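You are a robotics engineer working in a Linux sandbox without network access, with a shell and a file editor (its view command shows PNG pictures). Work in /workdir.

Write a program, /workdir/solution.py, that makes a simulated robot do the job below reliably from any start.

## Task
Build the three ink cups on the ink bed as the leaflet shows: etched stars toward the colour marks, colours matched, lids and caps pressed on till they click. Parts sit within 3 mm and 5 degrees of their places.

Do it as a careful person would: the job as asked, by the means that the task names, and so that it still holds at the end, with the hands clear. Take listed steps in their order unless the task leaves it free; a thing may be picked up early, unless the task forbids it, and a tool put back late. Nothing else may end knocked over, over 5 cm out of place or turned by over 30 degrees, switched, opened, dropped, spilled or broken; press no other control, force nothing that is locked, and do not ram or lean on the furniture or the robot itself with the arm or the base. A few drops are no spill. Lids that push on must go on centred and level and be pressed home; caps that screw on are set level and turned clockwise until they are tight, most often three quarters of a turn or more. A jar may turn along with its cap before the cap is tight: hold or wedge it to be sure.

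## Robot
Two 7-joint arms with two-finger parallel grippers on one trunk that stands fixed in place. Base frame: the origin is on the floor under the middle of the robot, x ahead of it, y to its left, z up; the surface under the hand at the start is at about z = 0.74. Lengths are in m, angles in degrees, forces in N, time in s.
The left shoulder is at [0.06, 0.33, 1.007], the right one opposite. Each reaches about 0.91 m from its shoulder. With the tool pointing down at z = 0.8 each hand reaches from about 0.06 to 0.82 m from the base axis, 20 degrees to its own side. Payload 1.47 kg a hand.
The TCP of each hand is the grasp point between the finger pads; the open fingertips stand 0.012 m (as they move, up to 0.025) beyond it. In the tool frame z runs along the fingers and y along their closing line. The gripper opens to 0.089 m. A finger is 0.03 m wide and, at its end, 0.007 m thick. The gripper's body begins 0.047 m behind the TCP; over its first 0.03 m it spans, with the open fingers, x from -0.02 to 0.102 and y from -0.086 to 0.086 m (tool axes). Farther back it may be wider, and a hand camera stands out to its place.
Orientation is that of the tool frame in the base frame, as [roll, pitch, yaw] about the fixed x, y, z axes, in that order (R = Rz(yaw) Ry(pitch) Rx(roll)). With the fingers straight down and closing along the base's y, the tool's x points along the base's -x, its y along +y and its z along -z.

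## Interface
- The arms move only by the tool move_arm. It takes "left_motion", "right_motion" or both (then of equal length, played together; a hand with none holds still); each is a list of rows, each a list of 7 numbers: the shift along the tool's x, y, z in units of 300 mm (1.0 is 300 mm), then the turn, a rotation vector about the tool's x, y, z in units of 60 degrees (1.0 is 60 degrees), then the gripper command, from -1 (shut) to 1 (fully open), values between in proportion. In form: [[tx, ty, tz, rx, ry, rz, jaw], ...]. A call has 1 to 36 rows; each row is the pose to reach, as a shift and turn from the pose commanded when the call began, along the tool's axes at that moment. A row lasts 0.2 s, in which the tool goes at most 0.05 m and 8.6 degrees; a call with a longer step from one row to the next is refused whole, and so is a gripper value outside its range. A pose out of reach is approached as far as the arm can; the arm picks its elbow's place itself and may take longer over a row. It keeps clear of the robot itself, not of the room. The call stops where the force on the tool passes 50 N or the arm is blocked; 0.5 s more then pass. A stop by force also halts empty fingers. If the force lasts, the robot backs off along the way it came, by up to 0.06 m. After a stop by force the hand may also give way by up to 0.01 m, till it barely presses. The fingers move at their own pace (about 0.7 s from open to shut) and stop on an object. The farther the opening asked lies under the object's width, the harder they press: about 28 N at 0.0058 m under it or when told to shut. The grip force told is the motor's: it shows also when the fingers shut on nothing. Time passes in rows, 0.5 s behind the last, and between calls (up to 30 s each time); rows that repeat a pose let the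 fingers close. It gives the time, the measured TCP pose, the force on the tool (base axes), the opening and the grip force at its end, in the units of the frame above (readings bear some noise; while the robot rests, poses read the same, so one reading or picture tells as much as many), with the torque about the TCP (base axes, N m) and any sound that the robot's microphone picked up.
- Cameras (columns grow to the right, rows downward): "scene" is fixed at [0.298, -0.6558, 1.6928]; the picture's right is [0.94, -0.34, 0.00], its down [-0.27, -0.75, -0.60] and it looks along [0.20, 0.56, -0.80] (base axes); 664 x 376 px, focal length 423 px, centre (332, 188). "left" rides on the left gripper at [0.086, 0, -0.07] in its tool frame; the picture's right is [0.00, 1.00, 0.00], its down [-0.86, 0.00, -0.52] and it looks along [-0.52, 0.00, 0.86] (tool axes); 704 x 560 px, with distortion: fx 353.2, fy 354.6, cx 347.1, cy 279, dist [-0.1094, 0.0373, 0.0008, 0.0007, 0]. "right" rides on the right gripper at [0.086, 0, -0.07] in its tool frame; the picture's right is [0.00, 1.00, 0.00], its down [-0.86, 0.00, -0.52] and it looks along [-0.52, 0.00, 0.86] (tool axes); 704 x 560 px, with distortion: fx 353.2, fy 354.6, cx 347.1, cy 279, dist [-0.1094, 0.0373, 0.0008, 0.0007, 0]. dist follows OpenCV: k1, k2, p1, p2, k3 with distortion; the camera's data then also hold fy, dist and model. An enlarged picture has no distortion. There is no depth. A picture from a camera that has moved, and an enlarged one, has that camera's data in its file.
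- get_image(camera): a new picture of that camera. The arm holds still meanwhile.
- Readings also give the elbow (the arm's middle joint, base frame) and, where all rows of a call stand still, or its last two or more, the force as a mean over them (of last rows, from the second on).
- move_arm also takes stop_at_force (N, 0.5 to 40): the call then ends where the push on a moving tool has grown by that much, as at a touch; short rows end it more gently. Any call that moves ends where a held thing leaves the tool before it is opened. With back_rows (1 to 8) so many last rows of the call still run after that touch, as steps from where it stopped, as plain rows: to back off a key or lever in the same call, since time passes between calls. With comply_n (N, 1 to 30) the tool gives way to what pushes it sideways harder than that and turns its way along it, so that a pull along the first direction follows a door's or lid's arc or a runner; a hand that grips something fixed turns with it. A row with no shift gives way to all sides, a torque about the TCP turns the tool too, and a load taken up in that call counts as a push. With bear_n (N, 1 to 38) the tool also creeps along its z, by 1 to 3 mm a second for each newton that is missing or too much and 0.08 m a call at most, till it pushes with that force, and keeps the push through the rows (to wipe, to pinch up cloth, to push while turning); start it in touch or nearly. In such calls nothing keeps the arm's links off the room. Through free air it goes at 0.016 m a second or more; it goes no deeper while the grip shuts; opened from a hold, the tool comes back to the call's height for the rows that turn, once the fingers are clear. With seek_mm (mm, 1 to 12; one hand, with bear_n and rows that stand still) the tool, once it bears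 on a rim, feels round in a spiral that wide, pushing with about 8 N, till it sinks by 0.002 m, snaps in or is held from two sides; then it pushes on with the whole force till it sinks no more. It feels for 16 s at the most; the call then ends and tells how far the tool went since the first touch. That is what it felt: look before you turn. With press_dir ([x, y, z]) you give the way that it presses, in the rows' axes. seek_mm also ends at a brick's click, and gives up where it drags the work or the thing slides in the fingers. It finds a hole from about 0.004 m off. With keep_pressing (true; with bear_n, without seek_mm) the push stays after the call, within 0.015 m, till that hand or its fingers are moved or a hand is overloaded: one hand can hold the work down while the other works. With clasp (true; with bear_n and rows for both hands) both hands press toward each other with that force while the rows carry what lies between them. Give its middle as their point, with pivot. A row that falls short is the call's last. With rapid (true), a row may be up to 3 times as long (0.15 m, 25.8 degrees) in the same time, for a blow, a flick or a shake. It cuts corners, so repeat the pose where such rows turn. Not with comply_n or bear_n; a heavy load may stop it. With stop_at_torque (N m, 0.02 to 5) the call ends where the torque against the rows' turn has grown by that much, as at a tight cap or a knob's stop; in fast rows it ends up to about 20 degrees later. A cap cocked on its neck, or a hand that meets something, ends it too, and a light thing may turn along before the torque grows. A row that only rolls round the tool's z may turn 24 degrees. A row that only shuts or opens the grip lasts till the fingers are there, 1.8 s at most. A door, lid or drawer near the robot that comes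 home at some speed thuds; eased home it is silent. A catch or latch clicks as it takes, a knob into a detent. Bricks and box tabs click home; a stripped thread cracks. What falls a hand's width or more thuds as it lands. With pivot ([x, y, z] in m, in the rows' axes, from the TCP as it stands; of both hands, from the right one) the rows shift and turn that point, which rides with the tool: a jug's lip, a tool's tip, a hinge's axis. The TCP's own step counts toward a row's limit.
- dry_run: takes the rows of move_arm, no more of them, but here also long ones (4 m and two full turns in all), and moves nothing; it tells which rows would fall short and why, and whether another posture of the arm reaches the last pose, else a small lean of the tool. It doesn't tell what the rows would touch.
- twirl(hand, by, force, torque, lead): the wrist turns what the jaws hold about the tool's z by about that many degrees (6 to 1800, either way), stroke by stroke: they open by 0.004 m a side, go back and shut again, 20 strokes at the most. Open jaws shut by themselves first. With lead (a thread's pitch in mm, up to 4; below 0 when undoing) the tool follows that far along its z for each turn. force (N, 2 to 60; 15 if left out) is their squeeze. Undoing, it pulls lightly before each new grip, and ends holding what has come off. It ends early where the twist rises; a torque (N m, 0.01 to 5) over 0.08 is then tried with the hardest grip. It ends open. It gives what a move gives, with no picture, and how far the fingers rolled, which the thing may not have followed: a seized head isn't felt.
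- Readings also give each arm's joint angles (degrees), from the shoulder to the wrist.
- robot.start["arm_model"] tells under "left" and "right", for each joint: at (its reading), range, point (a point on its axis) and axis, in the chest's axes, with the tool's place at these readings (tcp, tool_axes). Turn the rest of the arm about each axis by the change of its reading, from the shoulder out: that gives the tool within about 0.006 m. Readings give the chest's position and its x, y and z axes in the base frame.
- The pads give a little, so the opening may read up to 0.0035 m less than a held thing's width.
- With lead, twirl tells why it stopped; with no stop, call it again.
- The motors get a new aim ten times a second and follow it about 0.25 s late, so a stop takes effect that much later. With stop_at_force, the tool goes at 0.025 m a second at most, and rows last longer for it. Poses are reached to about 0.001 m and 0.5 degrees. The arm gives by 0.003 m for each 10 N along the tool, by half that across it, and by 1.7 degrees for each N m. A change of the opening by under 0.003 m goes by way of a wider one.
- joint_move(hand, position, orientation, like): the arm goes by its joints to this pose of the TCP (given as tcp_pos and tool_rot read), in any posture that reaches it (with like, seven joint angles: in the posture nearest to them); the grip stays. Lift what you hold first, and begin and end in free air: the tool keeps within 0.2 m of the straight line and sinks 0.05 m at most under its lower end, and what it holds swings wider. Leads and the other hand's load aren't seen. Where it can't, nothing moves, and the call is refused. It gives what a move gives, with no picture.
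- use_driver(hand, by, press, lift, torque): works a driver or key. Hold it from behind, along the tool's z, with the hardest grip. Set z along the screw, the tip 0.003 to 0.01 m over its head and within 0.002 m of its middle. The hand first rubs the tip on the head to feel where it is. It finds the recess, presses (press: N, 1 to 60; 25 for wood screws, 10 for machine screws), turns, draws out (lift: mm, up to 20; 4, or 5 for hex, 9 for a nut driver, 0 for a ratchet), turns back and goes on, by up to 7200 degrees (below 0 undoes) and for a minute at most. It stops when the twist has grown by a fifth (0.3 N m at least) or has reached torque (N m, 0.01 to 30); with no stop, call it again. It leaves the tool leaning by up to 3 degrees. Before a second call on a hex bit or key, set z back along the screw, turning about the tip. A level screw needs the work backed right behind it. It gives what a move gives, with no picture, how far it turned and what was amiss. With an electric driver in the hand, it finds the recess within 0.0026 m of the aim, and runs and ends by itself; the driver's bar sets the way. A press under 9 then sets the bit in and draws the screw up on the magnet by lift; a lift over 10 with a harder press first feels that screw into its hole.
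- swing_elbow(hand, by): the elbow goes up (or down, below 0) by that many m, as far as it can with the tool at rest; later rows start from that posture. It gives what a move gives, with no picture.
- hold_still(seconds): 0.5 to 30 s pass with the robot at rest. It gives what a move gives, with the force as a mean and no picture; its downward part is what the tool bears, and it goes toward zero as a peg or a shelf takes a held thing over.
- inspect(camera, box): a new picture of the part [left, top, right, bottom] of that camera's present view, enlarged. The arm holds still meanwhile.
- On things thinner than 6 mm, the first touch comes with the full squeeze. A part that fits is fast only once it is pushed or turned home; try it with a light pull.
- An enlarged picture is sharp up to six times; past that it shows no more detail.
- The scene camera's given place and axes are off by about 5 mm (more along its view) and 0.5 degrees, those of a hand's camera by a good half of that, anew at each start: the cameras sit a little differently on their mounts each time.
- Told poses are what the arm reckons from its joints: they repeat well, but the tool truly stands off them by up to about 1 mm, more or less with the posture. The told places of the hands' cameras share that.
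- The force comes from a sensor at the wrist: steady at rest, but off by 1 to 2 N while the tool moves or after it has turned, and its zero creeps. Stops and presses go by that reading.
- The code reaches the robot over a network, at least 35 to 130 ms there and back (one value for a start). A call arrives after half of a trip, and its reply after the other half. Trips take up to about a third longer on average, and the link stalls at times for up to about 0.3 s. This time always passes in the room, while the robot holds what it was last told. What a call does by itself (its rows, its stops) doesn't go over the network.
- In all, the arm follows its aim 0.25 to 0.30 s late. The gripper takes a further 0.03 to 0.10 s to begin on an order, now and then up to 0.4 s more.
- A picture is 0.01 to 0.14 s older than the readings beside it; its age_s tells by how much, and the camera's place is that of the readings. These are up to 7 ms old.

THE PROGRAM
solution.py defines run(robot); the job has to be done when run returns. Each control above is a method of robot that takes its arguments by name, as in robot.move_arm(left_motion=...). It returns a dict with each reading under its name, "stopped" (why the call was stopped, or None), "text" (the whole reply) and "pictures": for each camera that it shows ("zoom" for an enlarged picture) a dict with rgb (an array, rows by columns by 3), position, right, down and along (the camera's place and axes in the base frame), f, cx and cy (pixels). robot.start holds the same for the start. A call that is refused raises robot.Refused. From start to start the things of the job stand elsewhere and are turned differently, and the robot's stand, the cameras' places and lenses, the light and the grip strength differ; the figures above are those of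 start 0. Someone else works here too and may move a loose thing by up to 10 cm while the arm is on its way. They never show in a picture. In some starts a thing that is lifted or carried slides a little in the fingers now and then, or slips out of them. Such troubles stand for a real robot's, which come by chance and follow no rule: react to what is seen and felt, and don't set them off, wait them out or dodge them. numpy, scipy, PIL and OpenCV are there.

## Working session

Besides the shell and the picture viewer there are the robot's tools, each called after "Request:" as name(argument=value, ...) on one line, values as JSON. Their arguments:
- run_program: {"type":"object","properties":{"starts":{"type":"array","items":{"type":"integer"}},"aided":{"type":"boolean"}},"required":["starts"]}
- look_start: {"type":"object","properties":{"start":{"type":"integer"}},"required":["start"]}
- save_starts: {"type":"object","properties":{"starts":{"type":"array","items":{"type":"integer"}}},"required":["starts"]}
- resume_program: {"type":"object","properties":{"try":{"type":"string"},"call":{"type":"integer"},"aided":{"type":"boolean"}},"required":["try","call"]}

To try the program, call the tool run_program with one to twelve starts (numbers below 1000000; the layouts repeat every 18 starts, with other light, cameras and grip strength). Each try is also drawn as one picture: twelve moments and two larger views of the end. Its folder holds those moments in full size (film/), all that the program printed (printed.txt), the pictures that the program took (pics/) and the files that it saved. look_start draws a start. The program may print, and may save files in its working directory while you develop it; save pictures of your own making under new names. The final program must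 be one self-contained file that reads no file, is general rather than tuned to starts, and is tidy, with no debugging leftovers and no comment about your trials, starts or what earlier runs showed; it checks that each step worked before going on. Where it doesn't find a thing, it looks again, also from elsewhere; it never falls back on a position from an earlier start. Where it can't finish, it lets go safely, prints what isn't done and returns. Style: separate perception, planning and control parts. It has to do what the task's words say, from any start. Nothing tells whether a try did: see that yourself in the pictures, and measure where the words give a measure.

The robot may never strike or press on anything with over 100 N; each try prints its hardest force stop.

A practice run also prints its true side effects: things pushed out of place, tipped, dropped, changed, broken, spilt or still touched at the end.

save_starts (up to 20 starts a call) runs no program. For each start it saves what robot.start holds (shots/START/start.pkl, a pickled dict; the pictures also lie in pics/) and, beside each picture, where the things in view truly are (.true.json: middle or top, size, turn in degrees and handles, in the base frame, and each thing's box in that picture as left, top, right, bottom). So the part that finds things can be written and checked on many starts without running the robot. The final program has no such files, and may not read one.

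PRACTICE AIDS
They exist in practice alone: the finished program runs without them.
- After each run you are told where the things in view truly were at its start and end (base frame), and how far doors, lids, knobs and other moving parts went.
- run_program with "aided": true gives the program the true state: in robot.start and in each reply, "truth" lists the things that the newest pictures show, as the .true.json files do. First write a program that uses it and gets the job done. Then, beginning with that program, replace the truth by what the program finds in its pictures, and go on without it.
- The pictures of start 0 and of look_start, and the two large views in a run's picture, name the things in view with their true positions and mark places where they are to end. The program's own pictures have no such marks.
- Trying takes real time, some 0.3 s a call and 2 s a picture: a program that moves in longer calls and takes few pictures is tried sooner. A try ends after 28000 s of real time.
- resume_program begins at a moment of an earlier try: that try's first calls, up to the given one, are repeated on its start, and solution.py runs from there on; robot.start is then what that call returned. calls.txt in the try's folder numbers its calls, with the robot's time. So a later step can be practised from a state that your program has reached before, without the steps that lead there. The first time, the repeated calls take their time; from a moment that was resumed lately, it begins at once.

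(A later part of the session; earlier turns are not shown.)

```bash
cd /workdir; cat src/c_planning.py
```

```text
# ============================================================================
# Planning
# ============================================================================

@dataclass(eq=False)
class Step:
    """One step of the leaflet: a part goes on a base, at a place given in the base's frame."""
    shape: Shape
    station: int                # None for the frame, which spans all three
    base: Shape
    place: tuple
    catch: float                # how much too high the part stands when it has missed its seat
    lead: float                 # from how high above its seat it can touch something

    @property
    def base_key(self):
        return self.base, self.station if self.base.is_round else None

    def is_done_by(self, part, seat, leeway):
        """Whether a part sits in the seat; the leeway widens what counts as level and down."""
        offset = twist_of(inverse(seat) @ part.pose)
        if self.shape in CLICKING:
            return part.clicked and np.abs(offset[:3]).max() < 3 * leeway
        square = self.shape.is_round or abs(offset[5]) < 3
        return square and gap(part.pose, seat) < 3 and offset[2] < 1.4 * leeway and slant_of(part.pose) < 1.8 * leeway

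    def is_felt_home(self, touch, height):
        """Whether a part is down, by its height over the seat now and at its first touch, which may be the rim's."""
        rim_error = touch - self.catch if abs(touch - self.catch) < min(1.8, self.catch / 2) else 0.0
        return height - rim_error < max(0.25 * self.catch + 0.3, 1.5 if rim_error == 0 else 0)

    def __str__(self):
        where = '' if self.station is None else f' of the {("left", "middle", "right")[self.station]} cup'
        return f'the {self.shape.name}{where}'


def leaflet_steps():
    """The leaflet's steps in their order; those of one stage may come in any order."""
    def stage(shape, base, catch, lead, place):
        return [Step(shape, k, base, place(y), catch, lead) for k, y in enumerate(STATIONS)]
    return [stage(PLATE, BED, 4.3, 5, lambda y: (0, y, 0)),
            [Step(FRAME, None, BED, (22.7, 0, 11), 14, 16)],
            stage(RING, FRAME, 3, 4, lambda y: (-2.7, y, -1)),
            stage(BARREL, RING, 7, 8, lambda y: (0, 0, 6)),
            stage(CORE, BARREL, 6.5, 42, lambda y: (0, 0, 2)),
            stage(LID, BARREL, 6, 20, lambda y: (0, 0, 37)),
            stage(CAP, LID, 6.5, 7, lambda y: (0, 0, 24))]


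PLAY = 12.0     # how much wider than a thing the fingers open round it


@dataclass(eq=False)
class Grip:
    entry: np.ndarray           # the tool in the thing's frame as the fingers shut
    hold: np.ndarray            # and once the thing has lined up with the pads
    width: float
    height: float               # of the fingertips over the thing's foot
    cost: float
    sink: float = 0.0           # how much deeper the fingers feel for something to rest on
    spread: float = 3.0         # by how much more than the width the shut fingers may stand open

    @property
    def opening(self):
        return self.width + PLAY

    def is_shut_on_it(self, opening):
        return self.width - min(4.0, self.width / 3) < opening < self.width + self.spread


def pinch(place, width, azimuth, lean, roll=0.0):
    """The tool pose whose pads take an upright line from this point upward."""
    sine = np.sin(np.radians(lean))
    rise = min(2.5, FINGER_HALF_WIDTH * abs(sine))
    forward = rise / sine - np.sign(sine) * FINGER_HALF_WIDTH if sine else 0.0
    axes = attitude(azimuth, lean, roll)
    return pose_of(place + rise * UP - axes @ (forward, 0, fingertip(width)), axes)


def rib_grips():
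    """Grips on the frame's rib, right down on its sheet; one that comes in rolled tips the frame over to the pads."""
    grips = []
    for azimuth, lean, roll, y in product((-90, 90), (0, 10, 20, 30, 40), range(-36, 37, 6), range(-60, 61, 20)):
        hold = pinch(np.array([RIB_X, y, 5.0]), RIB_WIDTH, azimuth, lean)
        entry = nudge(np.r_[0, 0, 0, roll, 0, 0], upright(RIB_X, y, 13, azimuth)) @ hold
        lowest = carried(entry, np.vstack(finger_pieces(RIB_WIDTH + PLAY)[:2]))[:, 2].min()
        deeper = pose_of((0, 0, (2.0 - lowest) / entry[2, 2]))
        cost = (lean / 25) ** 2 + (roll / 15) ** 2 + (y / 35) ** 2
        grips.append(Grip(entry @ deeper, hold @ deeper, RIB_WIDTH, 2.0, cost, sink=3.0, spread=9.0))
    return grips


@lru_cache(maxsize=None)
def grips_of(shape):
    if shape is FRAME:
        return rib_grips()
    width = GRIP_WIDTHS[shape]
    heights = {PLATE: [2.5], RING: [2.5, 5], BARREL: [22], CORE: [39.5, 42.5], LID: [3], CAP: [2.5]}[shape]
    ways = [(0, 0)] if shape.is_round else product((0, 180), (0, -12, 12))
    grips = []
    for (azimuth, x), z, lean in product(ways, heights, (-15, 0, 10, 20, 28, 35, 42, 50, 57)):
        pose = pinch(np.array([x, 0, z]), width, azimuth, lean)
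        grips.append(Grip(pose, pose, width, z, (lean / 20) ** 2 + (x / 10) ** 2 + (z - heights[0]) / 10 + (lean < 0)))
    return grips


class Reach:
    """Which tool poses one arm can take."""
    TO_WRIST, WRIST_OFFSET = 247.0, 76.0
    SHORTEST, EASY, LONGEST = 215.0, 615.0, 640.0      # from the shoulder to the wrist's joint
    TWIST = 170.0                                      # of the azimuth against the arm's heading

    def __init__(self, shoulder):
        self.shoulder = shoulder
        self.parking = np.array([shoulder[0] + 290, shoulder[1] * 1.3, 1000, 0, 10, 0])

    def wrist(self, poses):
        along = poses[..., :3, 2]
        behind = poses[..., :3, 3] - self.TO_WRIST * along
        aside = self.shoulder - behind
        aside = aside - along * (aside * along).sum(-1, keepdims=True)
        return behind + self.WRIST_OFFSET * aside / np.linalg.norm(aside, axis=-1, keepdims=True)

    def stretch(self, poses):
        return np.linalg.norm(self.wrist(poses) - self.shoulder, axis=-1)

    def heading(self, places):
        way = places[..., :3] - self.shoulder
        return np.degrees(np.arctan2(way[..., 1], way[..., 0]))

    def cost(self, poses):
        """How awkward it is to work at these poses and just above them; infinite out of reach."""
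        stretch = np.maximum(self.stretch(poses), self.stretch(pose_of(40 * UP) @ poses))
        azimuth = np.degrees(np.arctan2(poses[..., 0, 1], -poses[..., 1, 1]))
        twist = np.abs(wrapped(azimuth - self.heading(poses[..., 3])))
        cost = (np.maximum(stretch - self.EASY, 0) / 18) ** 2 + (np.maximum(300 - stretch, 0) / 70) ** 2
        possible = (stretch > self.SHORTEST) & (stretch < self.LONGEST) & (twist < self.TWIST)
        return np.where(possible, cost + (twist / 170) ** 2, np.inf)

    def stance(self, pose):
        return stance_of(pose, self.heading(pose[:3, 3]))

    def drawn_in(self, stance):
        """The stance, moved level toward the shoulder as far as it must be."""
        for _ in range(8):
            pose = tool_pose(stance)
            way = (self.shoulder - self.wrist(pose)) * [1, 1, 0]
            excess = self.stretch(pose) - self.LONGEST
            if excess < 0.1:
                break
            stance = shifted(stance, way * excess / np.linalg.norm(way))
        return stance


def lattice(corners, spacing):
    """Balls, as rows of a middle and a radius, that stand for a convex piece."""
    share = np.linspace(0, 1, int(np.ptp(corners, axis=0).max() / spacing) + 2)[:, None, None, None]
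    points = (corners[:, None] * share + corners * (1 - share)).reshape(-1, 3)
    points = points[np.unique(np.rint(points / spacing), axis=0, return_index=True)[1]]
    points = np.vstack([points, corners])
    return np.c_[points, np.full(len(points), max(0.0, spacing - 6) / 3)]


@lru_cache(maxsize=None)
def hand_balls(opening):
    fingers = [lattice(piece, spacing) for piece, spacing in zip(finger_pieces(opening), (4, 4, 6, 6, 9, 9, 10, 10))]
    return np.vstack(fingers + [lattice(block.corners(), 15) for block in HAND_BODY])


def arm_balls(reach, pose, opening, load=None):
    """Balls that stand for the hand, for the forearm and for what the hand holds at this pose."""
    balls = hand_balls(round(opening))
    if load is not None:
        points = carried(load.pose, np.vstack([load.shape.corners, load.shape.edges[:, :3]]))
        balls = np.vstack([balls, np.c_[points, np.zeros(len(points))]])
    wrist = reach.wrist(pose)
    forearm = wrist + np.linspace(0, 0.4, 6)[:, None] * (reach.shoulder - wrist)
    return np.vstack([np.c_[carried(pose, balls[:, :3]), balls[:, 3]], np.c_[forearm, np.full(6, 60.0)]])


def clearances(balls, things, table):
    """The balls' distances from the table and from each thing that is near them."""
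    lowest = balls[:, 2] - balls[:, 3]
    gaps = [lowest.min() - table.z]
    for thing in things:
        near = balls[lowest < thing.pose[2, 3] + thing.shape.height + thing.shape.radius * (1 - thing.pose[2, 2]) + 30]
        near = near[np.linalg.norm(near[:, :3] - thing.pose[:3, 3], axis=1) - near[:, 3]
                    < np.hypot(thing.shape.radius, thing.shape.height) + 30]
        if len(near):
            gaps.append((thing.distance(near[:, :3]) - near[:, 3]).min())
    return np.array(gaps)


SPINS = np.array([upright(0, 0, 0, yaw) for yaw in range(0, 360, 10)])


class Site:
    """The ways in which the hands can take a thing from a pose, or set it down there."""

    def __init__(self, planner, thing, pose, taking=False, fitting=False, coming=(), grips=None):
        self.planner, self.thing, self.pose, self.coming = planner, thing, pose, list(coming)
        self.grips = grips or grips_of(thing.shape)
        tools = np.array([grip.entry if taking else grip.hold for grip in self.grips])
        self.poses = pose @ (SPINS if thing.shape.is_round else SPINS[:1]) @ tools[:, None]
        lean = np.degrees(np.arccos(np.clip(-self.poses[..., 2, 2], -1, 1)))
        self.costs = {hand: reach.cost(self.poses) + fitting * (lean / 18) ** 2
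                      for hand, reach in planner.reaches.items()}
        self.bounds = {hand: costs.min(1) for hand, costs in self.costs.items()}
        self.grip_costs = np.array([grip.cost for grip in self.grips])
        self.stands = {}

    def stand(self, hand, index):
        """The cost and the tool pose of the best way with this hand and grip."""
        if (hand, index) not in self.stands:
            best, costs = (np.inf, None), self.costs[hand][index]
            others = self.planner.obstacles(hand, self.thing) + self.coming
            for spin in np.argsort(costs):
                if costs[spin] >= best[0]:
                    break
                pose = self.poses[index, spin]
                cost = costs[spin] + self.planner.crowding(hand, pose, self.grips[index], others)
                best = (cost, pose) if cost < best[0] else best
            self.stands[hand, index] = best
        return self.stands[hand, index]

    def least_cost(self):
        least = np.inf
        for bound, hand, index in ranked({hand: self.grip_costs + self.bounds[hand] for hand in self.bounds}):
            if bound < least:
                least = min(least, self.grip_costs[index] + self.stand(hand, index)[0])
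        return least


def ranked(bounds):
    return sorted((bound, hand, index) for hand in bounds for index, bound in enumerate(bounds[hand]) if bound < np.inf)


@dataclass(eq=False)
class Carry:
    """One hand takes a thing at one tool pose and sets it down at another."""
    cost: float
    thing: Thing
    hand: str
    grip: Grip
    pick: np.ndarray
    put: np.ndarray
    rest: np.ndarray = None     # the thing's pose on the table, where that is only a stop on the way


class Planner:
    """Chooses hands, grips, stops on the table and routes."""
    STOP_COST = 4.0
    BERTH = 18.0
    ELBOW_ROOM = 300.0          # between a working hand and a parked one

    def __init__(self, reaches, world):
        self.reaches, self.world = reaches, world
        self.failed = []        # hands and tool poses at which something went wrong

    def obstacles(self, hand, *without):
        parked = [Thing(PARKED_HAND, upright(*reach.parking[:3]))
                  for other, reach in self.reaches.items() if other != hand]
        return [thing for thing in self.world.things if thing not in without] + parked

    def crowding(self, hand, pose, grip, others):
        """The cost of how close the opened hand comes to things; infinite if it would touch one."""
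        if any(other.shape is PARKED_HAND and gap(other.pose, pose) < self.ELBOW_ROOM for other in others):
            return np.inf
        gaps = clearances(arm_balls(self.reaches[hand], pose, grip.opening), others, self.world.table)
        repeats = sum(other == hand and np.abs(twist_of(inverse(pose) @ old)).max() < 15 for other, old in self.failed)
        return (np.maximum(9 - gaps[1:], 0) ** 2).sum() / 25 + 2.0 * repeats if gaps.min() > 1.0 else np.inf

    @staticmethod
    def bounds(source, target):
        """For each hand and grip, a cost that a carry between two sites cannot undercut."""
        own = source.grip_costs + gap(source.pose, target.pose) / 600
        return {hand: own + source.bounds[hand] + target.bounds[hand] for hand in source.bounds}

    def carry(self, source, target, limit=np.inf):
        """The cheapest carry between two sites, if one costs less than the limit."""
        best = None
        for cost, hand, index in ranked(self.bounds(source, target)):
            for site in source, target:
                cost += site.stand(hand, index)[0] - site.bounds[hand][index] if cost < limit else 0
            if cost < limit:
                limit, best = cost, Carry(cost, source.thing, hand, source.grips[index],
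                                          source.stand(hand, index)[1], target.stand(hand, index)[1])
        return best

    def free_spots(self, thing):
        """Poses on the table at which a thing would lie well apart from all others."""
        shape, table = thing.shape, self.world.table
        places = grid(520, 40) + (560, self.world.bed.pose[1, 3], table.z)
        places = places[(table.margin(places) > 110) & (places[:, 0] > 370) & (places[:, 0] < 770)]
        outline = np.vstack([shape.outline[::3, :3], shape.skin[::3]]) * [1, 1, 0]
        spots = []
        for yaw in [0] if shape.is_round else range(0, 360, 30):
            points = places[:, None] + outline @ turned(yaw * UP).T
            room = np.min([other.plan_distance(points).min(1) for other in self.world.things if other is not thing], 0)
            spots += [upright(*place, yaw) for place in places[(room > 25) & (table.margin(points).min(1) > 90)]]
        return spots

    def carry_by_stop(self, source, target, limit=np.inf, coming=()):
        """The first of two carries by way of a stop on the table, if they cost less than the limit."""
        stops, best = [], None
        for spot in self.free_spots(source.thing):
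            down, up = Site(self, source.thing, spot), Site(self, source.thing, spot, taking=True, coming=coming)
            legs = [min(map(np.min, self.bounds(*leg).values())) for leg in ((source, down), (up, target))]
            stops.append((sum(legs) + self.STOP_COST, down, up))
        for rank, (bound, down, up) in enumerate(sorted(stops, key=lambda stop: stop[0])[:60]):
            if bound >= limit or best and rank > 12:
                break
            first = self.carry(source, down, limit - self.STOP_COST)
            second = first and self.carry(up, target, limit - self.STOP_COST - first.cost)
            if second:
                limit = first.cost + second.cost + self.STOP_COST
                best, first.rest, first.cost = first, down.pose, limit
        return best

    def plan(self, things, seat):
        """The first carry on the cheapest way by which one of the things gets to a seat."""
        sites = [(Site(self, thing, thing.pose, taking=True), Site(self, thing, seat, fitting=True)) for thing in things]
        best = None
        for source, target in sites:
            best = self.carry(source, target, best.cost if best else np.inf) or best
        for least, source, target in sorted(((source.least_cost(), source, target) for source, target in sites),
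                                            key=lambda option: option[0]):
            if least + target.least_cost() + self.STOP_COST + 0.5 < (best.cost if best else np.inf):
                best = self.carry_by_stop(source, target, best.cost if best else np.inf) or best
        return best

    def rescue(self, thing, seat, coming):
        """A carry that takes a thing from where the coming parts would shut it in; None if they will not."""
        if self.world.bed.plan_distance(thing.pose[:3, 3]) > 160:
            return None
        now, later = (Site(self, thing, thing.pose, taking=True, coming=things) for things in ((), coming))
        if later.least_cost() <= now.least_cost() + self.STOP_COST:
            return None
        return self.carry_by_stop(now, Site(self, thing, seat, fitting=True), coming=coming)

    def way_out(self, hand, thing, grip, place):
        """A carry by which a hand sets what it holds down on the table, as near to a place as may be."""
        sites = [Site(self, thing, spot, grips=[grip]) for spot in self.free_spots(thing)]
        for site in sorted(sites, key=lambda site: site.bounds[hand][0] + gap(site.pose, place) / 150)[:60]:
            cost, pose = site.stand(hand, 0)
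            if pose is not None:
                return Carry(cost, thing, hand, grip, None, pose, site.pose)
        return None

    def can_stand(self, hand, stance, opening, thing):
        pose, reach = tool_pose(stance), self.reaches[hand]
        gaps = clearances(arm_balls(reach, pose, opening), self.obstacles(hand, thing), self.world.table)
        return gaps.min() > -0.8 and reach.stretch(pose) < reach.LONGEST + 4

    def is_clear(self, hand, stance, opening, load=None):
        balls = arm_balls(self.reaches[hand], tool_pose(stance), opening, load)
        return clearances(balls, self.obstacles(hand), self.world.table).min() > self.BERTH

    def lookout(self, hand, stance, opening, load=None):
        """A stance over a working one, from which the hand's camera sees the work past what it holds."""
        azimuth, lean = np.radians(stance[3:5])
        back = 0 if load is None else -60 * np.tan(max(lean, 0)) * np.array([np.cos(azimuth), np.sin(azimuth), 0])
        options = [self.reaches[hand].drawn_in(shifted(stance, back + rise * UP)) for rise in range(85, 200, 15)]
        return next((option for option in options if self.is_clear(hand, option, opening, load)), options[-1])

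    def route(self, hand, start, goal, opening, load=None):
        """Stances that lead up from the start, across over everything and down to the goal."""
        reach = self.reaches[hand]
        for extra, inward in product(range(0, 241, 20), (0, 120, 240)):
            ends = [np.r_[stance[:2], max(start[2], goal[2]) + extra, stance[3:]] for stance in (start, goal)]
            if inward:
                middle = np.mean(ends, 0)
                way = (reach.shoulder - middle[:3]) * [1, 1, 0]
                hub = middle[:3] + way / np.linalg.norm(way) * min(inward, np.linalg.norm(way) - 380)
                ends[1:1] = [np.r_[hub, start[3:]], np.r_[hub, goal[3:]]]
            across = [reach.drawn_in(stance) for stance in between(ends, 40, 8)]
            if all(self.is_clear(hand, stance, opening, load) for stance in across):
                up, down = between([start, ends[0]], 30, 8)[1:-1], between([ends[-1], goal], 30, 8)[1:]
                return [reach.drawn_in(stance) for stance in up + across + down]
        return None


def between(stances, length, angle):
    """The stances, with others between them so that no step is longer than this."""
    path = [stances[0]]
    for start, end in zip(stances, stances[1:]):
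        change = end - start
        count = int(np.ceil(max(np.linalg.norm(change[:3]) / length, np.abs(change[3:]).sum() / angle)))
        path += [start + change * (k + 1) / count for k in range(count)]
    return path


def stance_to_hold(load, pose, like):
    """The stance at which a held thing has a pose; a round one may be turned so as to keep the azimuth."""
    stance = stance_of(pose @ inverse(load.pose), like[3])
    if load.shape.is_round:
        stance = stance_of(pose @ upright(0, 0, 0, like[3] - stance[3]) @ inverse(load.pose), like[3])
    return stance


def approach_to(pick, thing, grip):
    """The stance just over a thing from which the open fingers come down along its sides."""
    across = (thing.pose @ grip.hold)[:3, 1]
    return shifted(pick, (thing.shape.height - grip.height + 12) * (UP - across * across[2]))


def viewpoint(point, azimuth, lean, distance):
    """The stance at which a point lies in the middle of the hand's picture."""
    return np.r_[point - attitude(azimuth, lean) @ (CAMERA_PLACE + distance * CAMERA_ALONG), azimuth, lean, 0]
```

```bash
cd /workdir; cat src/d_control.py; cat dev/hooks.py; cat dev/build.sh
```

```text
# ============================================================================
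# Control
# ============================================================================

class Trouble(Exception):
    """Something went wrong that another try may mend."""


class Stuck(Exception):
    """The job cannot be finished."""


class Arm:
    """One arm with its hand and camera. It takes true stances and speaks to the robot in told ones."""
    RESTING_JOINTS = [0, -45, 0, 150, 0, 65, 0]

    def __init__(self, robot, hand):
        start = robot.start
        self.robot, self.hand = robot, hand
        shoulder = start['chest position'] + np.dot(start['arm_model'][hand]['point'][0], start['chest axes'])
        self.reach = Reach(1000 * shoulder)
        wrist_turn = start[f'{hand}_joint angles'][6] * (1 if hand == 'left' else -1)
        self.aim = np.r_[0, 0, 0, self.reach.heading(1000 * np.array(start[f'{hand}_tcp_pos'])) + wrist_turn, 0, 0]
        self.note(start)
        self.aim = self.told            # the told stance that the robot was last sent to
        self.is_cramped = False         # whether its joints have kept it from a stance
        self.opening = FULL_OPENING     # what the fingers were last told
        self.load = None                # what they hold, with its pose in the tool's frame
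        self.left_behind = None         # what they held last, with its pose where it left them
        self.eye = Eye(inverse(tool_pose(self.told)) @ camera_pose(start['pictures'][hand]))

    def note(self, reply):
        axes = Rotation.from_euler('xyz', reply[f'{self.hand}_tool_rot'], degrees=True).as_matrix()
        self.told = stance_of(pose_of(1000 * np.array(reply[f'{self.hand}_tcp_pos']), axes), self.aim[3])
        self.width, self.joints = 1000 * reply[f'{self.hand}_grip_width'], reply[f'{self.hand}_joint angles']

    def error(self, stance):
        return np.r_[self.eye.offset + attitude(*stance[3:]) @ self.eye.shift, 0, 0, 0]

    @property
    def stance(self):
        return self.told + self.error(self.told)

    @property
    def pose(self):
        return tool_pose(self.stance)

    def held(self):
        """What the hand holds, if anything, with its pose in the base frame."""
        return [] if self.load is None else [replace(self.load, pose=self.pose @ self.load.pose)]

    def send(self, path, **options):
        """One call through told stances; tells whether it was stopped."""
        start, before = inverse(tool_pose(self.aim)), self.held()
        jaw = float(np.clip(2 * self.opening / FULL_OPENING - 1, -1, 1))
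        rows = [[*(twist_of(start @ tool_pose(stance)) / np.repeat((300, 60), 3)).tolist(), jaw] for stance in path]
        reply = self.robot.move_arm(**{f'{self.hand}_motion': rows}, **options)
        self.aim = path[-1]
        self.note(reply)
        if reply['stopped'] or 'bear_n' in options:
            self.aim = self.told
        if self.load is not None:
            self.load.clicked |= any(sound in str(reply.get('heard')) for sound in ('snap', 'click'))
            if self.width < 0.6 * GRIP_WIDTHS[self.load.shape] or 'left the tool' in reply['text']:
                self.left_behind = min(self.held() + before, key=lambda thing: thing.pose[2, 3])
                self.left_behind.clicked, self.load = self.load.clicked, None
                raise Trouble('the part slipped out of the fingers')
        return bool(reply['stopped'])

    def move(self, stances):
        """Goes through the stances in free air and comes to rest."""
        goals = [stance - self.error(stance) for stance in stances]
        for _ in range(3):
            path = between([self.aim] + goals, 48, 8.4)[1:] + goals[-1:]
            for first in range(0, len(path), 36):
                if self.send(path[first:first + 36]):
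                    raise Trouble('the hand was stopped on its way')
            miss, goals = self.told - self.aim, goals[-1:]
            if np.abs(miss).max() < 3:
                self.aim = self.aim + miss * np.repeat((0.5, 0.3), 3)
                return
            self.aim = self.told
            if np.abs(miss).max() > 25:
                break
        self.is_cramped = True
        raise Trouble('the hand fell short of its goal')

    @property
    def is_wound_up(self):
        return self.is_cramped or self.joints[5] < 5 or abs(self.joints[4]) > 120

    def unwind(self):
        """Goes by its joints to the parking stance, in a plain posture; it has to be near there already."""
        self.aim, self.is_cramped = self.reach.parking, False
        orientation = Rotation.from_matrix(attitude(*self.aim[3:])).as_euler('xyz', degrees=True)
        self.note(self.robot.joint_move(hand=self.hand, position=(self.aim[:3] / 1000).tolist(),
                                        orientation=orientation.tolist(), like=self.RESTING_JOINTS))

    def feel(self, stance, force=4.0):
        """Goes slowly to a stance, or till it touches something; tells whether it did."""
        start, goal = self.aim, stance - self.error(stance)
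        touched = self.send(between([start, goal], 3, 2)[1:], stop_at_force=force)
        if touched:
            way = (goal - start)[:3]
            self.aim = start + (goal - start) * ((self.told - start)[:3] @ way) / (way @ way)
        return touched

    def bear(self, force, seek=None):
        """Presses down; with seek it feels round, so many mm wide, for a place to sink into."""
        options = {'seek_mm': seek} if seek else {}
        self.send([self.aim] * (3 if seek else 8), bear_n=force,
                  press_dir=(-UP @ attitude(*self.aim[3:])).tolist(), **options)

    def grip(self, opening):
        self.opening = opening
        self.send([self.aim])

    def release(self, opening):
        self.left_behind, self.load = self.held()[0], None
        self.grip(opening)

    def picture(self):
        return self.robot.get_image(camera=self.hand)['pictures'][self.hand]

    def look(self):
        sight = Sight(self.picture(), self.eye, self.width)
        self.told = stance_of(sight.told_tool, self.aim[3])
        return sight


class Builder:
    """Does the job step by step and checks each step."""
    ROUND = ((420, 420), (420, 130), (600, 130), (780, 130), (780, 420), (600, 420))
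    TRIES = 12

    def __init__(self, robot):
        self.arms = {hand: Arm(robot, hand) for hand in ('left', 'right')}
        self.stages = leaflet_steps()
        self.world = self.planner = None
        self.working = None     # the arm that is not parked

    # Moving about

    def follow_route(self, arm, stance, opening=None):
        widest = arm.width if arm.load else max(arm.width, opening or 0)
        if opening is not None and arm.load is None and not self.planner.is_clear(arm.hand, arm.stance, widest):
            self.follow_route(arm, self.planner.lookout(arm.hand, arm.stance, arm.width))
        route = self.planner.route(arm.hand, arm.stance, stance, widest, arm.load)
        if route is None:
            raise Trouble('there is no clear route')
        arm.opening = arm.opening if opening is None else opening
        arm.move(route)

    def travel(self, arm, stance, opening=None):
        """Takes an arm to a stance by a clear route, with the other one parked."""
        if self.working not in (None, arm) or arm.is_cramped or arm.is_wound_up and arm.load is None:
            self.park()
        self.working = arm
        self.follow_route(arm, stance, opening)

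    def park(self):
        arm = self.working
        if arm is None:
            return
        try:
            self.follow_route(arm, np.r_[arm.reach.parking[:3], arm.stance[3:]] if arm.is_wound_up else arm.reach.parking)
        except Trouble:
            if not arm.is_cramped or np.linalg.norm(arm.stance[:3] - arm.reach.parking[:3]) > 120:
                raise
        if arm.is_wound_up:
            arm.unwind()
        self.working = None

    def view(self, place, distance, turn, lean):
        """A picture of a place, taken by the hand that is better placed for it."""
        arm = min(self.arms.values(),
                  key=lambda arm: np.linalg.norm(arm.reach.shoulder - place) - 120 * (arm is self.working))
        stance = arm.reach.drawn_in(viewpoint(place, arm.reach.heading(place) + turn, lean, distance))
        while not self.planner.is_clear(arm.hand, stance, FULL_OPENING) and stance[2] < place[2] + 350:
            stance = arm.reach.drawn_in(shifted(stance, 20 * UP))
        self.travel(arm, stance, FULL_OPENING)
        return arm.look()

    # Finding things

    @staticmethod
    def tour(arm, stances):
        """Pictures from high stances, for as long as nothing is known of the table."""
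        pictures = []
        for stance in stances:
            arm.move([arm.reach.drawn_in(stance) for stance in between([arm.stance, stance], 48, 8.4)])
            pictures.append(arm.picture())
        arm.move([arm.reach.drawn_in(stance) for stance in between([arm.stance, arm.reach.parking], 48, 8.4)])
        return pictures

    def survey(self):
        """Looks the table over, calibrates the cameras on the bed and takes stock."""
        def overhead(x, y):
            return viewpoint(np.array([x, y, TABLE_HEIGHT]), 0, 31, 320)

        for arm in self.arms.values():
            self.tour(arm, [])
        sights = []
        for arm, side in zip(self.arms.values(), (1, -1)):
            pictures = self.tour(arm, [overhead(x, side * y) for x, y in self.ROUND])
            arm.eye.adjust(pictures)
            sights += [Sight(picture, arm.eye, FULL_OPENING) for picture in pictures]
        bed = find_bed(sights)
        if bed is None:
            for arm in self.arms.values():
                stances = [viewpoint(np.array([x, 0, TABLE_HEIGHT]), 0, 25, 400) for x in (500, 700)]
                sights += [Sight(picture, arm.eye, FULL_OPENING) for picture in self.tour(arm, stances)]
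            bed = find_bed(sights)
        if bed is None:
            raise Stuck('the ink bed was not found')
        angled = []
        for arm, side in zip(self.arms.values(), (1, -1)):
            end, wing = carried(bed.pose, (0, side * 50, 0)), bed.pose[1, 3] + side * 450
            stances = [overhead(x, wing) for x in (450, 720) if side * wing > 500]
            stances += [viewpoint(end, side * azimuth, lean, 240) for azimuth, lean in ((60, 8), (-20, 8), (-100, 15))]
            views = [Sight(picture, arm.eye, FULL_OPENING) for picture in self.tour(arm, stances)]
            sights, angled = sights + views[:-3], angled + views[-3:]
        calibrate(bed, sights + angled)
        self.world = World(bed, sights)
        self.planner = Planner({hand: arm.reach for hand, arm in self.arms.items()}, self.world)
        if self.world.wanting() or set(self.world.marks) != set(HUES):
            self.search_everywhere()

    def search_everywhere(self):
        """Looks the whole table over again, from other places than at first."""
        middle, z = self.world.bed.pose[1, 3], self.world.table.z
        sights = []
        for side in (1, -1):
            for x, y in ((450, 500), (650, 500), (850, 400), (850, 130), (650, 170), (450, 170)):
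                sights.append(self.view(np.array([x, middle + side * y, z]), 340, 0, 25))
        self.world.review(sights)
        self.world.restock(sights)
        self.world.marks = [new or old for new, old in zip(mark_colours(self.world.bed, sights), self.world.marks)]

    def search_near(self, thing):
        """Searches round the place where a thing was lost."""
        sights = []
        for turn in (0, 80, -80):
            if thing.lost:
                sights.append(self.view(thing.middle, 250, turn, 10))
                self.world.review(sights)
                self.world.restock(sights)
        if thing.lost:
            self.world.search_levels(thing, sights)

    def parts_for(self, step):
        """The loose parts that would do for a step; one that lies on the work comes first."""
        colour = self.world.marks[step.station] if step.shape in COLOURED else None
        for thing in self.world.loose(step.shape, colour):
            self.search_near(thing)
        if all(thing.lost for thing in self.world.loose(step.shape, colour)):
            self.search_everywhere()
        parts = [thing for thing in self.world.loose(step.shape, colour) if not thing.lost]
        if not parts:
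            raise Stuck(f'no part was found for {step}')
        return [part for part in parts if self.world.is_off_table(part)] or parts

    # Handling parts

    def take(self, carry):
        """Picks a thing up; gives the arm that holds it."""
        arm, thing, grip = self.arms[carry.hand], carry.thing, carry.grip
        pick = arm.reach.stance(carry.pick)
        self.travel(arm, self.planner.lookout(arm.hand, pick, grip.opening), grip.opening)
        sight, planned = arm.look(), thing.pose
        self.world.review([sight])
        seen = self.world.sighting(thing, [sight])
        if seen is None or seen.score < CLEAR:
            thing.lost = True
            raise Trouble(f'the {thing} is not where it was')
        thing.pose, thing.lost = seen.pose, False
        pick = stance_of(thing.pose @ inverse(planned) @ carry.pick, pick[3])
        if gap(thing.pose, planned) > 6 or not self.planner.can_stand(arm.hand, pick, grip.opening, thing):
            raise Trouble(f'things have moved round the {thing}')
        self.travel(arm, approach_to(pick, thing, grip))
        arm.feel(shifted(pick, -grip.sink * UP))
        if arm.stance[2] - pick[2] > 3:
            self.planner.failed.append((arm.hand, carry.pick))
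            raise Trouble(f'the fingers met something over the {thing}')
        arm.grip(0.0)
        if not grip.is_shut_on_it(arm.width):
            self.planner.failed.append((arm.hand, carry.pick))
            arm.grip(grip.opening)
            raise Trouble(f'the fingers did not shut on the {thing}')
        slid = (inverse(arm.pose) @ tool_pose(pick))[:3, 3] * [1, 0, 1]
        arm.load = replace(thing, pose=pose_of(slid) @ inverse(grip.hold), clicked=False)
        self.world.things.remove(thing)
        return arm

    def look_with_load(self, arm, put):
        """Carries the load over the place where it is to go and measures how it is held; gives the picture."""
        self.travel(arm, self.planner.lookout(arm.hand, put, arm.width, arm.load))
        sight = arm.look()
        for span, swing in ((6, 9), (max(16, arm.load.shape.radius / 2), 45)):
            held, = arm.held()
            if fit_held(held, sight, span, swing):
                arm.load.pose = inverse(arm.pose) @ held.pose
                break
        return sight

    def note_left_behind(self, arm, thing, lost):
        left = arm.left_behind
        thing.pose = upright(*left.pose[:3, 3], yaw_of(left.pose))
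        thing.lost, thing.clicked = lost, left.clicked
        self.world.things.append(thing)

    def set_down(self, arm, carry):
        """Sets the load down on the table."""
        put = arm.reach.stance(carry.put)
        self.look_with_load(arm, put)
        put = stance_to_hold(arm.load, carry.rest, put)
        self.travel(arm, shifted(put, 14 * UP))
        arm.feel(shifted(put, -4 * UP))
        arm.release(carry.grip.opening)
        self.note_left_behind(arm, carry.thing, lost=arm.stance[2] - put[2] > 3)
        carry.thing.pose[2, 3] = self.world.table.z

    def insert(self, arm, step, put):
        """Lowers the load into its seat and presses it home; tells whether it got there."""
        def height():
            return (arm.pose @ arm.load.pose - tool_pose(put) @ arm.load.pose)[2, 3]

        def is_home():
            return arm.load.clicked if step.shape in CLICKING else step.is_felt_home(touch, height())

        self.travel(arm, shifted(put, (step.lead + 10) * UP))
        if not arm.feel(shifted(put, (step.catch + 2.5) * UP)):
            arm.feel(shifted(put, (put - arm.stance)[:3] * [1, 1, 0] - 3 * UP))
        touch = height()
        if touch > step.catch + 3:
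            return False
        for force, seek in ((5, None), (7, 3), (7, 4)):
            if not is_home():
                arm.bear(force, seek)
        if step.shape in CLICKING:
            for force in (12, 18, 25)[:3 if step.shape is LID else 2]:
                if not is_home() and height() < step.catch - 1.5:
                    arm.bear(force)
        if is_home() and height() > 1.5:
            arm.bear(5)
        return is_home()

    def fit(self, arm, step, carry):
        """Fits the load into its seat, lets go and looks at how it sits there."""
        thing, put = carry.thing, arm.reach.stance(carry.put)
        for _ in range(4):
            sight = self.look_with_load(arm, put)
            seat = self.world.seat_shown(step, sight, *arm.held())
            put = stance_to_hold(arm.load, seat, put)
            if not self.planner.can_stand(arm.hand, put, carry.grip.opening, thing):
                raise Trouble(f'the {thing} sits badly in the fingers')
            if self.insert(arm, step, put):
                break
        else:
            self.planner.failed.append((arm.hand, carry.put))
            raise Trouble(f'the {thing} did not go home')
        arm.release(carry.grip.opening)
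        self.note_left_behind(arm, thing, lost=True)
        thing.pose = seat
        self.travel(arm, self.planner.lookout(arm.hand, arm.stance, carry.grip.opening))
        sights = [arm.look()]
        seen = self.world.sighting(thing, sights, 2.0, 1.0)
        if seen is not None and settle(seen, sights, self.world.others(thing)) and seen.score > CLEAR:
            if step.is_done_by(seen, seat, 3.0):
                self.world.add_to_work(thing, step)

    def recover(self, carry):
        """After trouble: sets down what a hand still holds, and notes where a dropped thing may be."""
        arm = self.working
        if arm is not None and arm.load is not None:
            hold = inverse(arm.load.pose)
            way = self.planner.way_out(arm.hand, carry.thing, replace(carry.grip, hold=hold), arm.pose)
            if way is None:
                raise Stuck(f'there is no room to set the {carry.thing} down')
            self.set_down(arm, way)
        if carry is not None and carry.thing not in self.world.things:
            self.note_left_behind(arm, carry.thing, lost=True)

    def persist(self, what, plan, finish):
        """Makes the carries that plan() gives, each ended by finish(), till it gives no more."""
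        carry, troubled = None, False
        for _ in range(self.TRIES):
            try:
                if troubled:
                    self.recover(carry)
                carry, troubled = plan(), False
                if carry is None:
                    return
                finish(self.take(carry), carry)
            except Trouble as trouble:
                print(f'{what}: {trouble}')
                troubled = True
        self.recover(carry)
        raise Stuck(f'{what} failed too often')

    def do(self, step):
        def plan():
            if (step.shape, step.station) in self.world.seated:
                return None
            parts, seat = self.parts_for(step), self.world.seat_of(step)
            for part in parts:
                if step.is_done_by(part, seat, 1.0):
                    return self.world.add_to_work(part, step)
            carry = self.planner.plan(parts, seat)
            if carry is None:
                raise Stuck(f'no hand can bring {step}')
            return carry

        def finish(arm, carry):
            return self.fit(arm, step, carry) if carry.rest is None else self.set_down(arm, carry)

        self.persist(step, plan, finish)

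    def make_way(self, stages):
        """Moves loose parts out of the nooks that the stages to come would make."""
        seats = {key: thing.pose for key, thing in self.world.seated.items()}
        coming = []
        for step in (step for stage in stages for step in stage):
            seats[step.shape, step.station] = seats[step.base_key] @ upright(*step.place)
            coming.append(Thing(step.shape, seats[step.shape, step.station]))
        for thing in [thing for thing in self.world.things if (thing.shape, 1) in seats and not thing.built]:
            def plan():
                self.search_near(thing)
                return None if thing.lost else self.planner.rescue(thing, seats[thing.shape, 1], coming)

            if thing.shape is not stages[0][0].shape:
                self.persist(f'moving the {thing} aside', plan, self.set_down)

    def build(self):
        self.survey()
        for index, stage in enumerate(self.stages):
            if index > 0:
                self.make_way(self.stages[index:])
            parts = [thing.pose[1, 3] for thing in self.world.things if thing.shape is stage[0].shape]
            from_left = sum(parts) > len(parts) * self.world.bed.pose[1, 3]
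            for step in stage[::-1] if from_left else stage:
                self.do(step)

    def undone(self):
        seated = self.world.seated if self.world else {}
        return [str(step) for stage in self.stages for step in stage if (step.shape, step.station) not in seated]


def run(robot):
    builder = Builder(robot)
    try:
        builder.build()
    except (Stuck, Trouble, robot.Refused) as reason:
        print(f'Stopped: {reason}.')
    try:
        builder.park()
    except (Trouble, robot.Refused) as reason:
        print(f'A hand was not parked: {reason}.')
    undone = builder.undone()
    print('Not done: ' + ', '.join(undone) + '.' if undone else 'All three ink cups are built.')


# ---- practice hooks ----
import pickle, time, traceback, builtins
np.set_printoptions(suppress=True, linewidth=220, precision=1)
_LOG = open('log.txt', 'w', buffering=1); _S = {'clock': 0.0, 'n': 0, 'pic': 0, 't0': time.time(), 'truth': None}
def _log(*a): builtins.print('%6.1f %4.0fs c%d' % (_S['clock'], time.time() - _S['t0'], _S['n']), *a, file=_LOG)
def print(*a): _log('PRINT', *a); builtins.print('[%.0f c%d]' % (_S['clock'], _S['n']), *a)
class _Robot:
    def __init__(s, r): s.r = r; s.start = r.start; s.Refused = r.Refused
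    def __getattr__(s, name):
        f = getattr(s.r, name)
        def call(**k):
            rep = f(**k); _S['n'] += 1; _S['rep'] = rep; _S['clock'] = rep.get('clock', _S['clock']); return rep
        return call
def _wrap(cls, name, before=None, after=None):
    f = getattr(cls, name) if cls else globals()[name]
    def g(*a, **k):
        c = before(*a, **k) if before else None
        r = f(*a, **k)
        if after: after(r, c, *a, **k)
        return r
    if cls: setattr(cls, name, g)
    else: globals()[name] = g
_send = Arm.send
_NAME={'plate':'etched plate','frame':'cup frame','ring':'doctor ring','barrel':'cup barrel','core':'magnet core','lid':'cup lid','cap':'filler cap','bed':'ink bed'}
def _send2(arm, path, **o):
    t = _S['clock']; had = arm.load
    try: return _send(arm, path, **o)
    finally:
        rep = _S['rep']; h = arm.hand
        extra = [l[:230] for l in rep['text'].split('\n') if not l.startswith(('left_', 'right_', 'chest', 'clock', 'truth')) and 'as much as was asked' not in l and 'joints allow' not in l]
        tr = ''
        if rep.get('truth') is not None:
          try:
            for tt in arm.held():
                oo = [x for x in rep['truth'] if x['name'] == _NAME[tt.shape.name] and np.linalg.norm(1000 * np.array(x['centre']) - tt.middle) < 25]
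                if oo: tr = 'err %s tilt %s' % ((tt.middle - 1000 * np.array(oo[0]['centre'])) @ turned(arm.stance[3] * UP), oo[0].get('tilt'))
            if had and not arm.load: tr = str([(x['centre'], x.get('tilt')) for x in rep['truth'] if x['name'] == _NAME[had.shape.name]])
          except Exception as ee: tr = 'hookerr %r' % ee
        if had and not arm.load: tr = 'SLIP %s %s' % (had.shape.name, tr)
        _log('   ', h[0], len(path), {k: v for k, v in o.items() if k != 'press_dir'} or '', arm.stance, 'dev', (arm.told - path[-1])[:3], 'w%.1f' % arm.width, 'F', np.array(rep[h + '_contact_force']), 'q', np.round(rep[h + '_joint angles']).astype(int), 'e%.0f' % (1000 * rep[h + '_elbow'][2]), 'dt%.1f' % (_S['clock'] - t), 'STOP' if rep['stopped'] else '', extra or '', tr)
Arm.send = _send2
def _pic(r, c, arm):
    _S['pic'] += 1; B = _S['builder']; w = B.world
    d = dict(r, hand=arm.hand, width=arm.width, eye=dict(arm.eye.__dict__), load=arm.load and (arm.load.shape.name, arm.load.pose), truth=_S['rep'].get('truth'), call=_S['n'],
             things=w and [(t.shape.name, t.pose, t.colour, t.built, t.lost) for t in w.things], table=w and (w.table.z, w.table.outline))
    d['rgb'] = cv2.imencode('.png', r['rgb'])[1]
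    pickle.dump(d, open('p%03d.pkl' % _S['pic'], 'wb')); _log('    picture', _S['pic'])
_wrap(Arm, 'picture', after=_pic)
def _tw(p): return twist_of(p)
_wrap(Builder, 'do', before=lambda b, st: _log('STEP', st))
_wrap(Builder, 'take', before=lambda b, c: _log('  take', c.thing, c.thing.pose[:3, 3], c.hand, 'cost %.1f' % c.cost, 'pick', b.arms[c.hand].reach.stance(c.pick), 'put', b.arms[c.hand].reach.stance(c.put), 'REST' if c.rest is not None else ''))
_wrap(Builder, 'insert', before=lambda b, arm, st, put: (_log('  insert', put), _S['clock'])[1], after=lambda r, c, b, arm, st, put: _log('  INSERTED', st.shape.name, r, 'off', arm.stance - put, 'lean %.0f' % put[4], _S.pop('felt', ''), 'dt %.1f' % (_S['clock'] - c)))
_wrap(Builder, 'survey', after=lambda r, c, b: [_log('bed', _tw(b.world.bed.pose), b.world.marks, [(str(t), t.pose[:2, 3].round().tolist(), round(float(t.score), 2)) for t in b.world.things])] + [_log(a.hand, 'mount', _tw(a.eye.mount @ inverse(a.eye.told_mount)), 'shift', a.eye.shift, 'offset', a.eye.offset) for a in b.arms.values()])
_wrap(None, 'fit_held', before=lambda t, s, *a: t.pose, after=lambda r, c, t, s, *a: _log('  held', t, r, '%.2f' % t.score, _tw(inverse(s.tool @ pose_of((0, 0, 15))) @ t.pose @ inverse(c) @ s.tool @ pose_of((0, 0, 15)))))
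def _sg(r, c, w, t, *a, **k):
    if 'share' not in k or r and r.score < CLEAR + 0.05: _log('  seen' if 'share' not in k else '  review', t, t.pose[:3, 3], r and '%.2f' % r.score, r and _tw(inverse(t.pose) @ r.pose)[5].round(1), r and (r.pose - t.pose)[:2, 3])
_wrap(World, 'sighting', after=_sg)
_wrap(None, 'take_stock', after=lambda r, c, wanted, *a: _log('  stock', {k.name: v for k, v in wanted.items()}, [(str(t), t.pose[:2, 3].round().tolist(), round(float(t.score), 2)) for t in r if len(r) < 8]))
_wrap(World, 'seat_shown', after=lambda r, c, w, st, *a: _log('  seat', _tw(inverse(w.seat_of(st)) @ r)))
_wrap(Arm, 'unwind', before=lambda arm: list(arm.joints), after=lambda r, c, arm: _log('  UNWIND', c, arm.joints, arm.told, _S['rep']['text'][-200:]))
_wrap(Step, 'is_felt_home', after=lambda r, c, st, t, h: _S.update(felt=(round(float(t), 1), round(float(h), 1))))
_wrap(Step, 'is_done_by', after=lambda r, c, st, part, seat, lee: gap(part.pose, seat) < 20 and _log('  SITS', part, r, _tw(inverse(seat) @ part.pose), 'score %.2f' % part.score, lee))
_wrap(None, 'find_fallen', after=lambda r, c, t, s, lv, o: _log('  FALLEN', t, t.pose[:3, 3], len(lv), r and (_tw(r.pose), r.score)))
_wrap(Builder, '__init__', before=lambda b, r: _S.update(builder=b))
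_run = run
def run(robot):
    try: _run(_Robot(robot))
    except Exception: _log(traceback.format_exc()); raise
    _log('END')
#!/bin/bash
cd /workdir; cat src/[a-y]_*.py > solution.py
for f in "$@"; do cat dev/$f.py >> solution.py; done
python3 -c "import ast;ast.parse(open('solution.py').read())" && python3 -m pyflakes solution.py 2>/dev/null | head; wc -l solution.py
```

```bash
cd /workdir; ls dev runs | head -100; cat dev/lib.py; cat dev/v.py; cat dev/t14.py | head -40; cat dev/lg.sh dev/ins.sh dev/tr.py
```

```text
dev:
arm0.py
base.py
base2.py
base3.py
bias.py
build.sh
cal0.npy
calbed.py
chk.py
data.py
e1.py
e2.py
exp.py
eyes0.pkl
eyes0b.pkl
fit0.py
fitm.py
g3.py
hb.py
hooks.py
hv.py
ins.sh
lg.sh
lib.py
mont.py
prof.py
prof2.py
rel.py
rel2.py
rel3.py
show.py
sub.py
t1.py
t10.py
t11.py
t12.py
t13.py
t14.py
t15.py
t16.py
t17.py
t2.py
t3.py
t4.py
t5.py
t6.py
t7.py
t8.py
t9.py
tools.py
tr.py
v.py
world0.pkl
world1.pkl
world10.pkl
world11.pkl
world12.pkl
world13.pkl
world14.pkl
world15.pkl
world16.pkl
world17.pkl
world2.pkl
world3.pkl
world4.pkl
world5.pkl
world6.pkl
world7.pkl
world8.pkl
world9.pkl

runs:
002_start1
003_start0
004_start0
005_start0
006_start0
007_start0
008_start10
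009_start0
010_start0
010_start1
010_start2
010_start3
010_start4
010_start5
011_start10
011_start11
011_start12
011_start13
011_start14
011_start15
011_start16
011_start17
011_start6
011_start7
011_start8
011_start9
012_start0
import sys,glob; sys.path.insert(0,'/workdir/dev')
for _f in sorted(glob.glob('/workdir/src/[a-y]_*.py')): exec(compile(open(_f).read(),_f,'exec'),globals())
from data import *
from mont import mont
import time
def eye_of(p):
    h=p['hand']; r=p['rep']; T=pose_of(np.array(r[h+'_tcp_pos'])*1000,Rotation.from_euler('xyz',r[h+'_tool_rot'],degrees=True).as_matrix())
    return Eye(inverse(T)@camera_pose(p))
def sights_of(P,eyes=None):
    eyes={} if eyes is None else eyes
    for h in {p['hand'] for p in P}-set(eyes):
        Q=[p for p in P if p['hand']==h]; eyes[h]=eye_of(Q[0]); eyes[h].adjust(Q)
    return [Sight(p,eyes[p['hand']],p['rep'][p['hand']+'_grip_width']*1000) for p in P],eyes
def draw(s,things,scale=1,others=(),mask=True,crop=None):
    im=cv2.resize(np.clip(s.image,0,255).astype(np.uint8)[:,:,::-1],None,fx=scale,fy=scale,interpolation=cv2.INTER_CUBIC)
    if mask: cv2.drawContours(im,cv2.findContours(cv2.resize(s.clear,None,fx=scale,fy=scale,interpolation=0),cv2.RETR_LIST,cv2.CHAIN_APPROX_SIMPLE)[0],-1,(255,0,255),1)
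    U=[]
    for t in things:
        tr=Trace(s,t,others)
        if not len(tr.edges): continue
        u=(tr.lay(t.pose)[1]+0.5)*scale-0.5; w=tr.match(t.pose,0.4)[3]; U.append(u)
        for a,b in zip(u,w): cv2.circle(im,tuple(int(x*16) for x in a),14,(0,255,0) if b>0.3 else (0,0,255),-1,cv2.LINE_AA,4)
        if crop is None: cv2.putText(im,'%s %.2f'%(t,t.score),tuple(int(x) for x in u.min(0)),0,0.45,(0,255,255),1)
    if crop is not None and U:
        U=np.vstack(U); a=np.maximum(U.min(0)-crop,0).astype(int); b=(U.max(0)+crop).astype(int); im=im[a[1]:b[1],a[0]:b[0]].copy()
        cv2.putText(im,'%.2f'%things[0].score,(2,14),0,0.5,(0,255,255),1)
    return im

import pickle
SH={s.name:s for s in (BED,PLATE,FRAME,LEAFLET,RING,BARREL,CORE,LID,CAP)}
def rundir(r):
    return r if '/' in str(r) else sorted(glob.glob('/workdir/runs/%s*'%r))[0]
def P(run,n):
    """sight, load thing, world things, raw of a logged picture"""
    d=pickle.load(open('%s/p%03d.pkl'%(rundir(run),n),'rb')); d['rgb']=cv2.imdecode(d['rgb'],1)
    e=Eye(d['eye']['told_mount']); e.__dict__.update(d['eye'])
    s=Sight(d,e,d['width'])
    things=[Thing(SH[t[0]],t[1],t[2],1.0,t[3],t[4]) for t in d['things'] or []]
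    load=d['load'] and Thing(SH[d['load'][0]],s.tool@d['load'][1])
    return s,load,things,d
# v.py run n1 n2 ... : draws the logged pictures with the models
from lib import *
ims=[]
sc=float(sys.argv[2])
for n in sys.argv[3:]:
    s,load,things,d=P(sys.argv[1],int(n))
    if load: fit_held(load,s,6,9)
    all_=[t for t in things if not t.lost]+([load] if load else [])
    im=draw(s,all_,sc,all_); cv2.putText(im,n,(5,20),0,0.7,(0,255,255),2); ims.append(im)
mont(ims,2 if len(ims)>1 else 1,ims[0].shape[1],'/tmp/m.png')
from lib import *
np.set_printoptions(suppress=True,precision=2,linewidth=200)
def world_of(things,d):
    w=World.__new__(World); w.things=things; w.bed=things[0]; w.table=Table(*d['table']); return w
if __name__=='__main__':
  for f in sorted(glob.glob(rundir(sys.argv[1])+'/p*.pkl'))[20:int(sys.argv[2])]:
    s,load,things,d=P(sys.argv[1],int(f[-7:-4])); w=world_of(things,d); T=s.tool
    if gap(T,w.bed.pose)>250: continue
    t0=time.time(); w.anchor(s,[load] if load else []); tr=Trace(s,w.bed,things[1:]+([load] if load else []))
    print(f[-7:-4],d['hand'][0],load and load.shape.name,stance_of(T,0)[3:].round(),'%.2f %.2f'%(len(tr.edges)/len(BED.edges),tr.match(w.bed.pose,0.4)[3].mean()),stance_of(s.tool,0)-stance_of(T,0),'%.2f'%(time.time()-t0))
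#!/bin/bash
# lg.sh rundir from to : log lines between call numbers, short
awk -v a=$2 -v b=$3 '{c=substr($3,2)+0; if (c>=a && c<=b) print}' /workdir/runs/$1/log.txt | sed -E 's/^ *([0-9.]+) +[0-9]+s /\1 /; s/ +/ /g; s/q \[[^]]*\] //; s/; the commanded pose is now the measured one//' | cut -c1-${4:-330}
#!/bin/bash
# compact list of insertions
grep -E "INSERTED|SITS|PRINT|SLIP|FALLEN" $1/log.txt | sed -E 's/^ *([0-9.]+) +[0-9]+s /\1 /; s/ +/ /g; s/\[ /[/g' | sed -E 's/ [lr] [0-9]+ .*SLIP/ SLIP/' | cut -c1-${2:-130}
import sys,pickle,glob
run,name=sys.argv[1:3]; last=None
for f in sorted(glob.glob('/workdir/runs/%s/p*.pkl'%run))[int(sys.argv[3])-1:int(sys.argv[4])]:
    d=pickle.load(open(f,'rb'))
    L=[([round(1000*v) for v in t['centre']],t.get('tilt')) for t in d['truth'] or [] if name in t['name']]
    print(f[-7:-4],'c%d'%d['call'],L)
```

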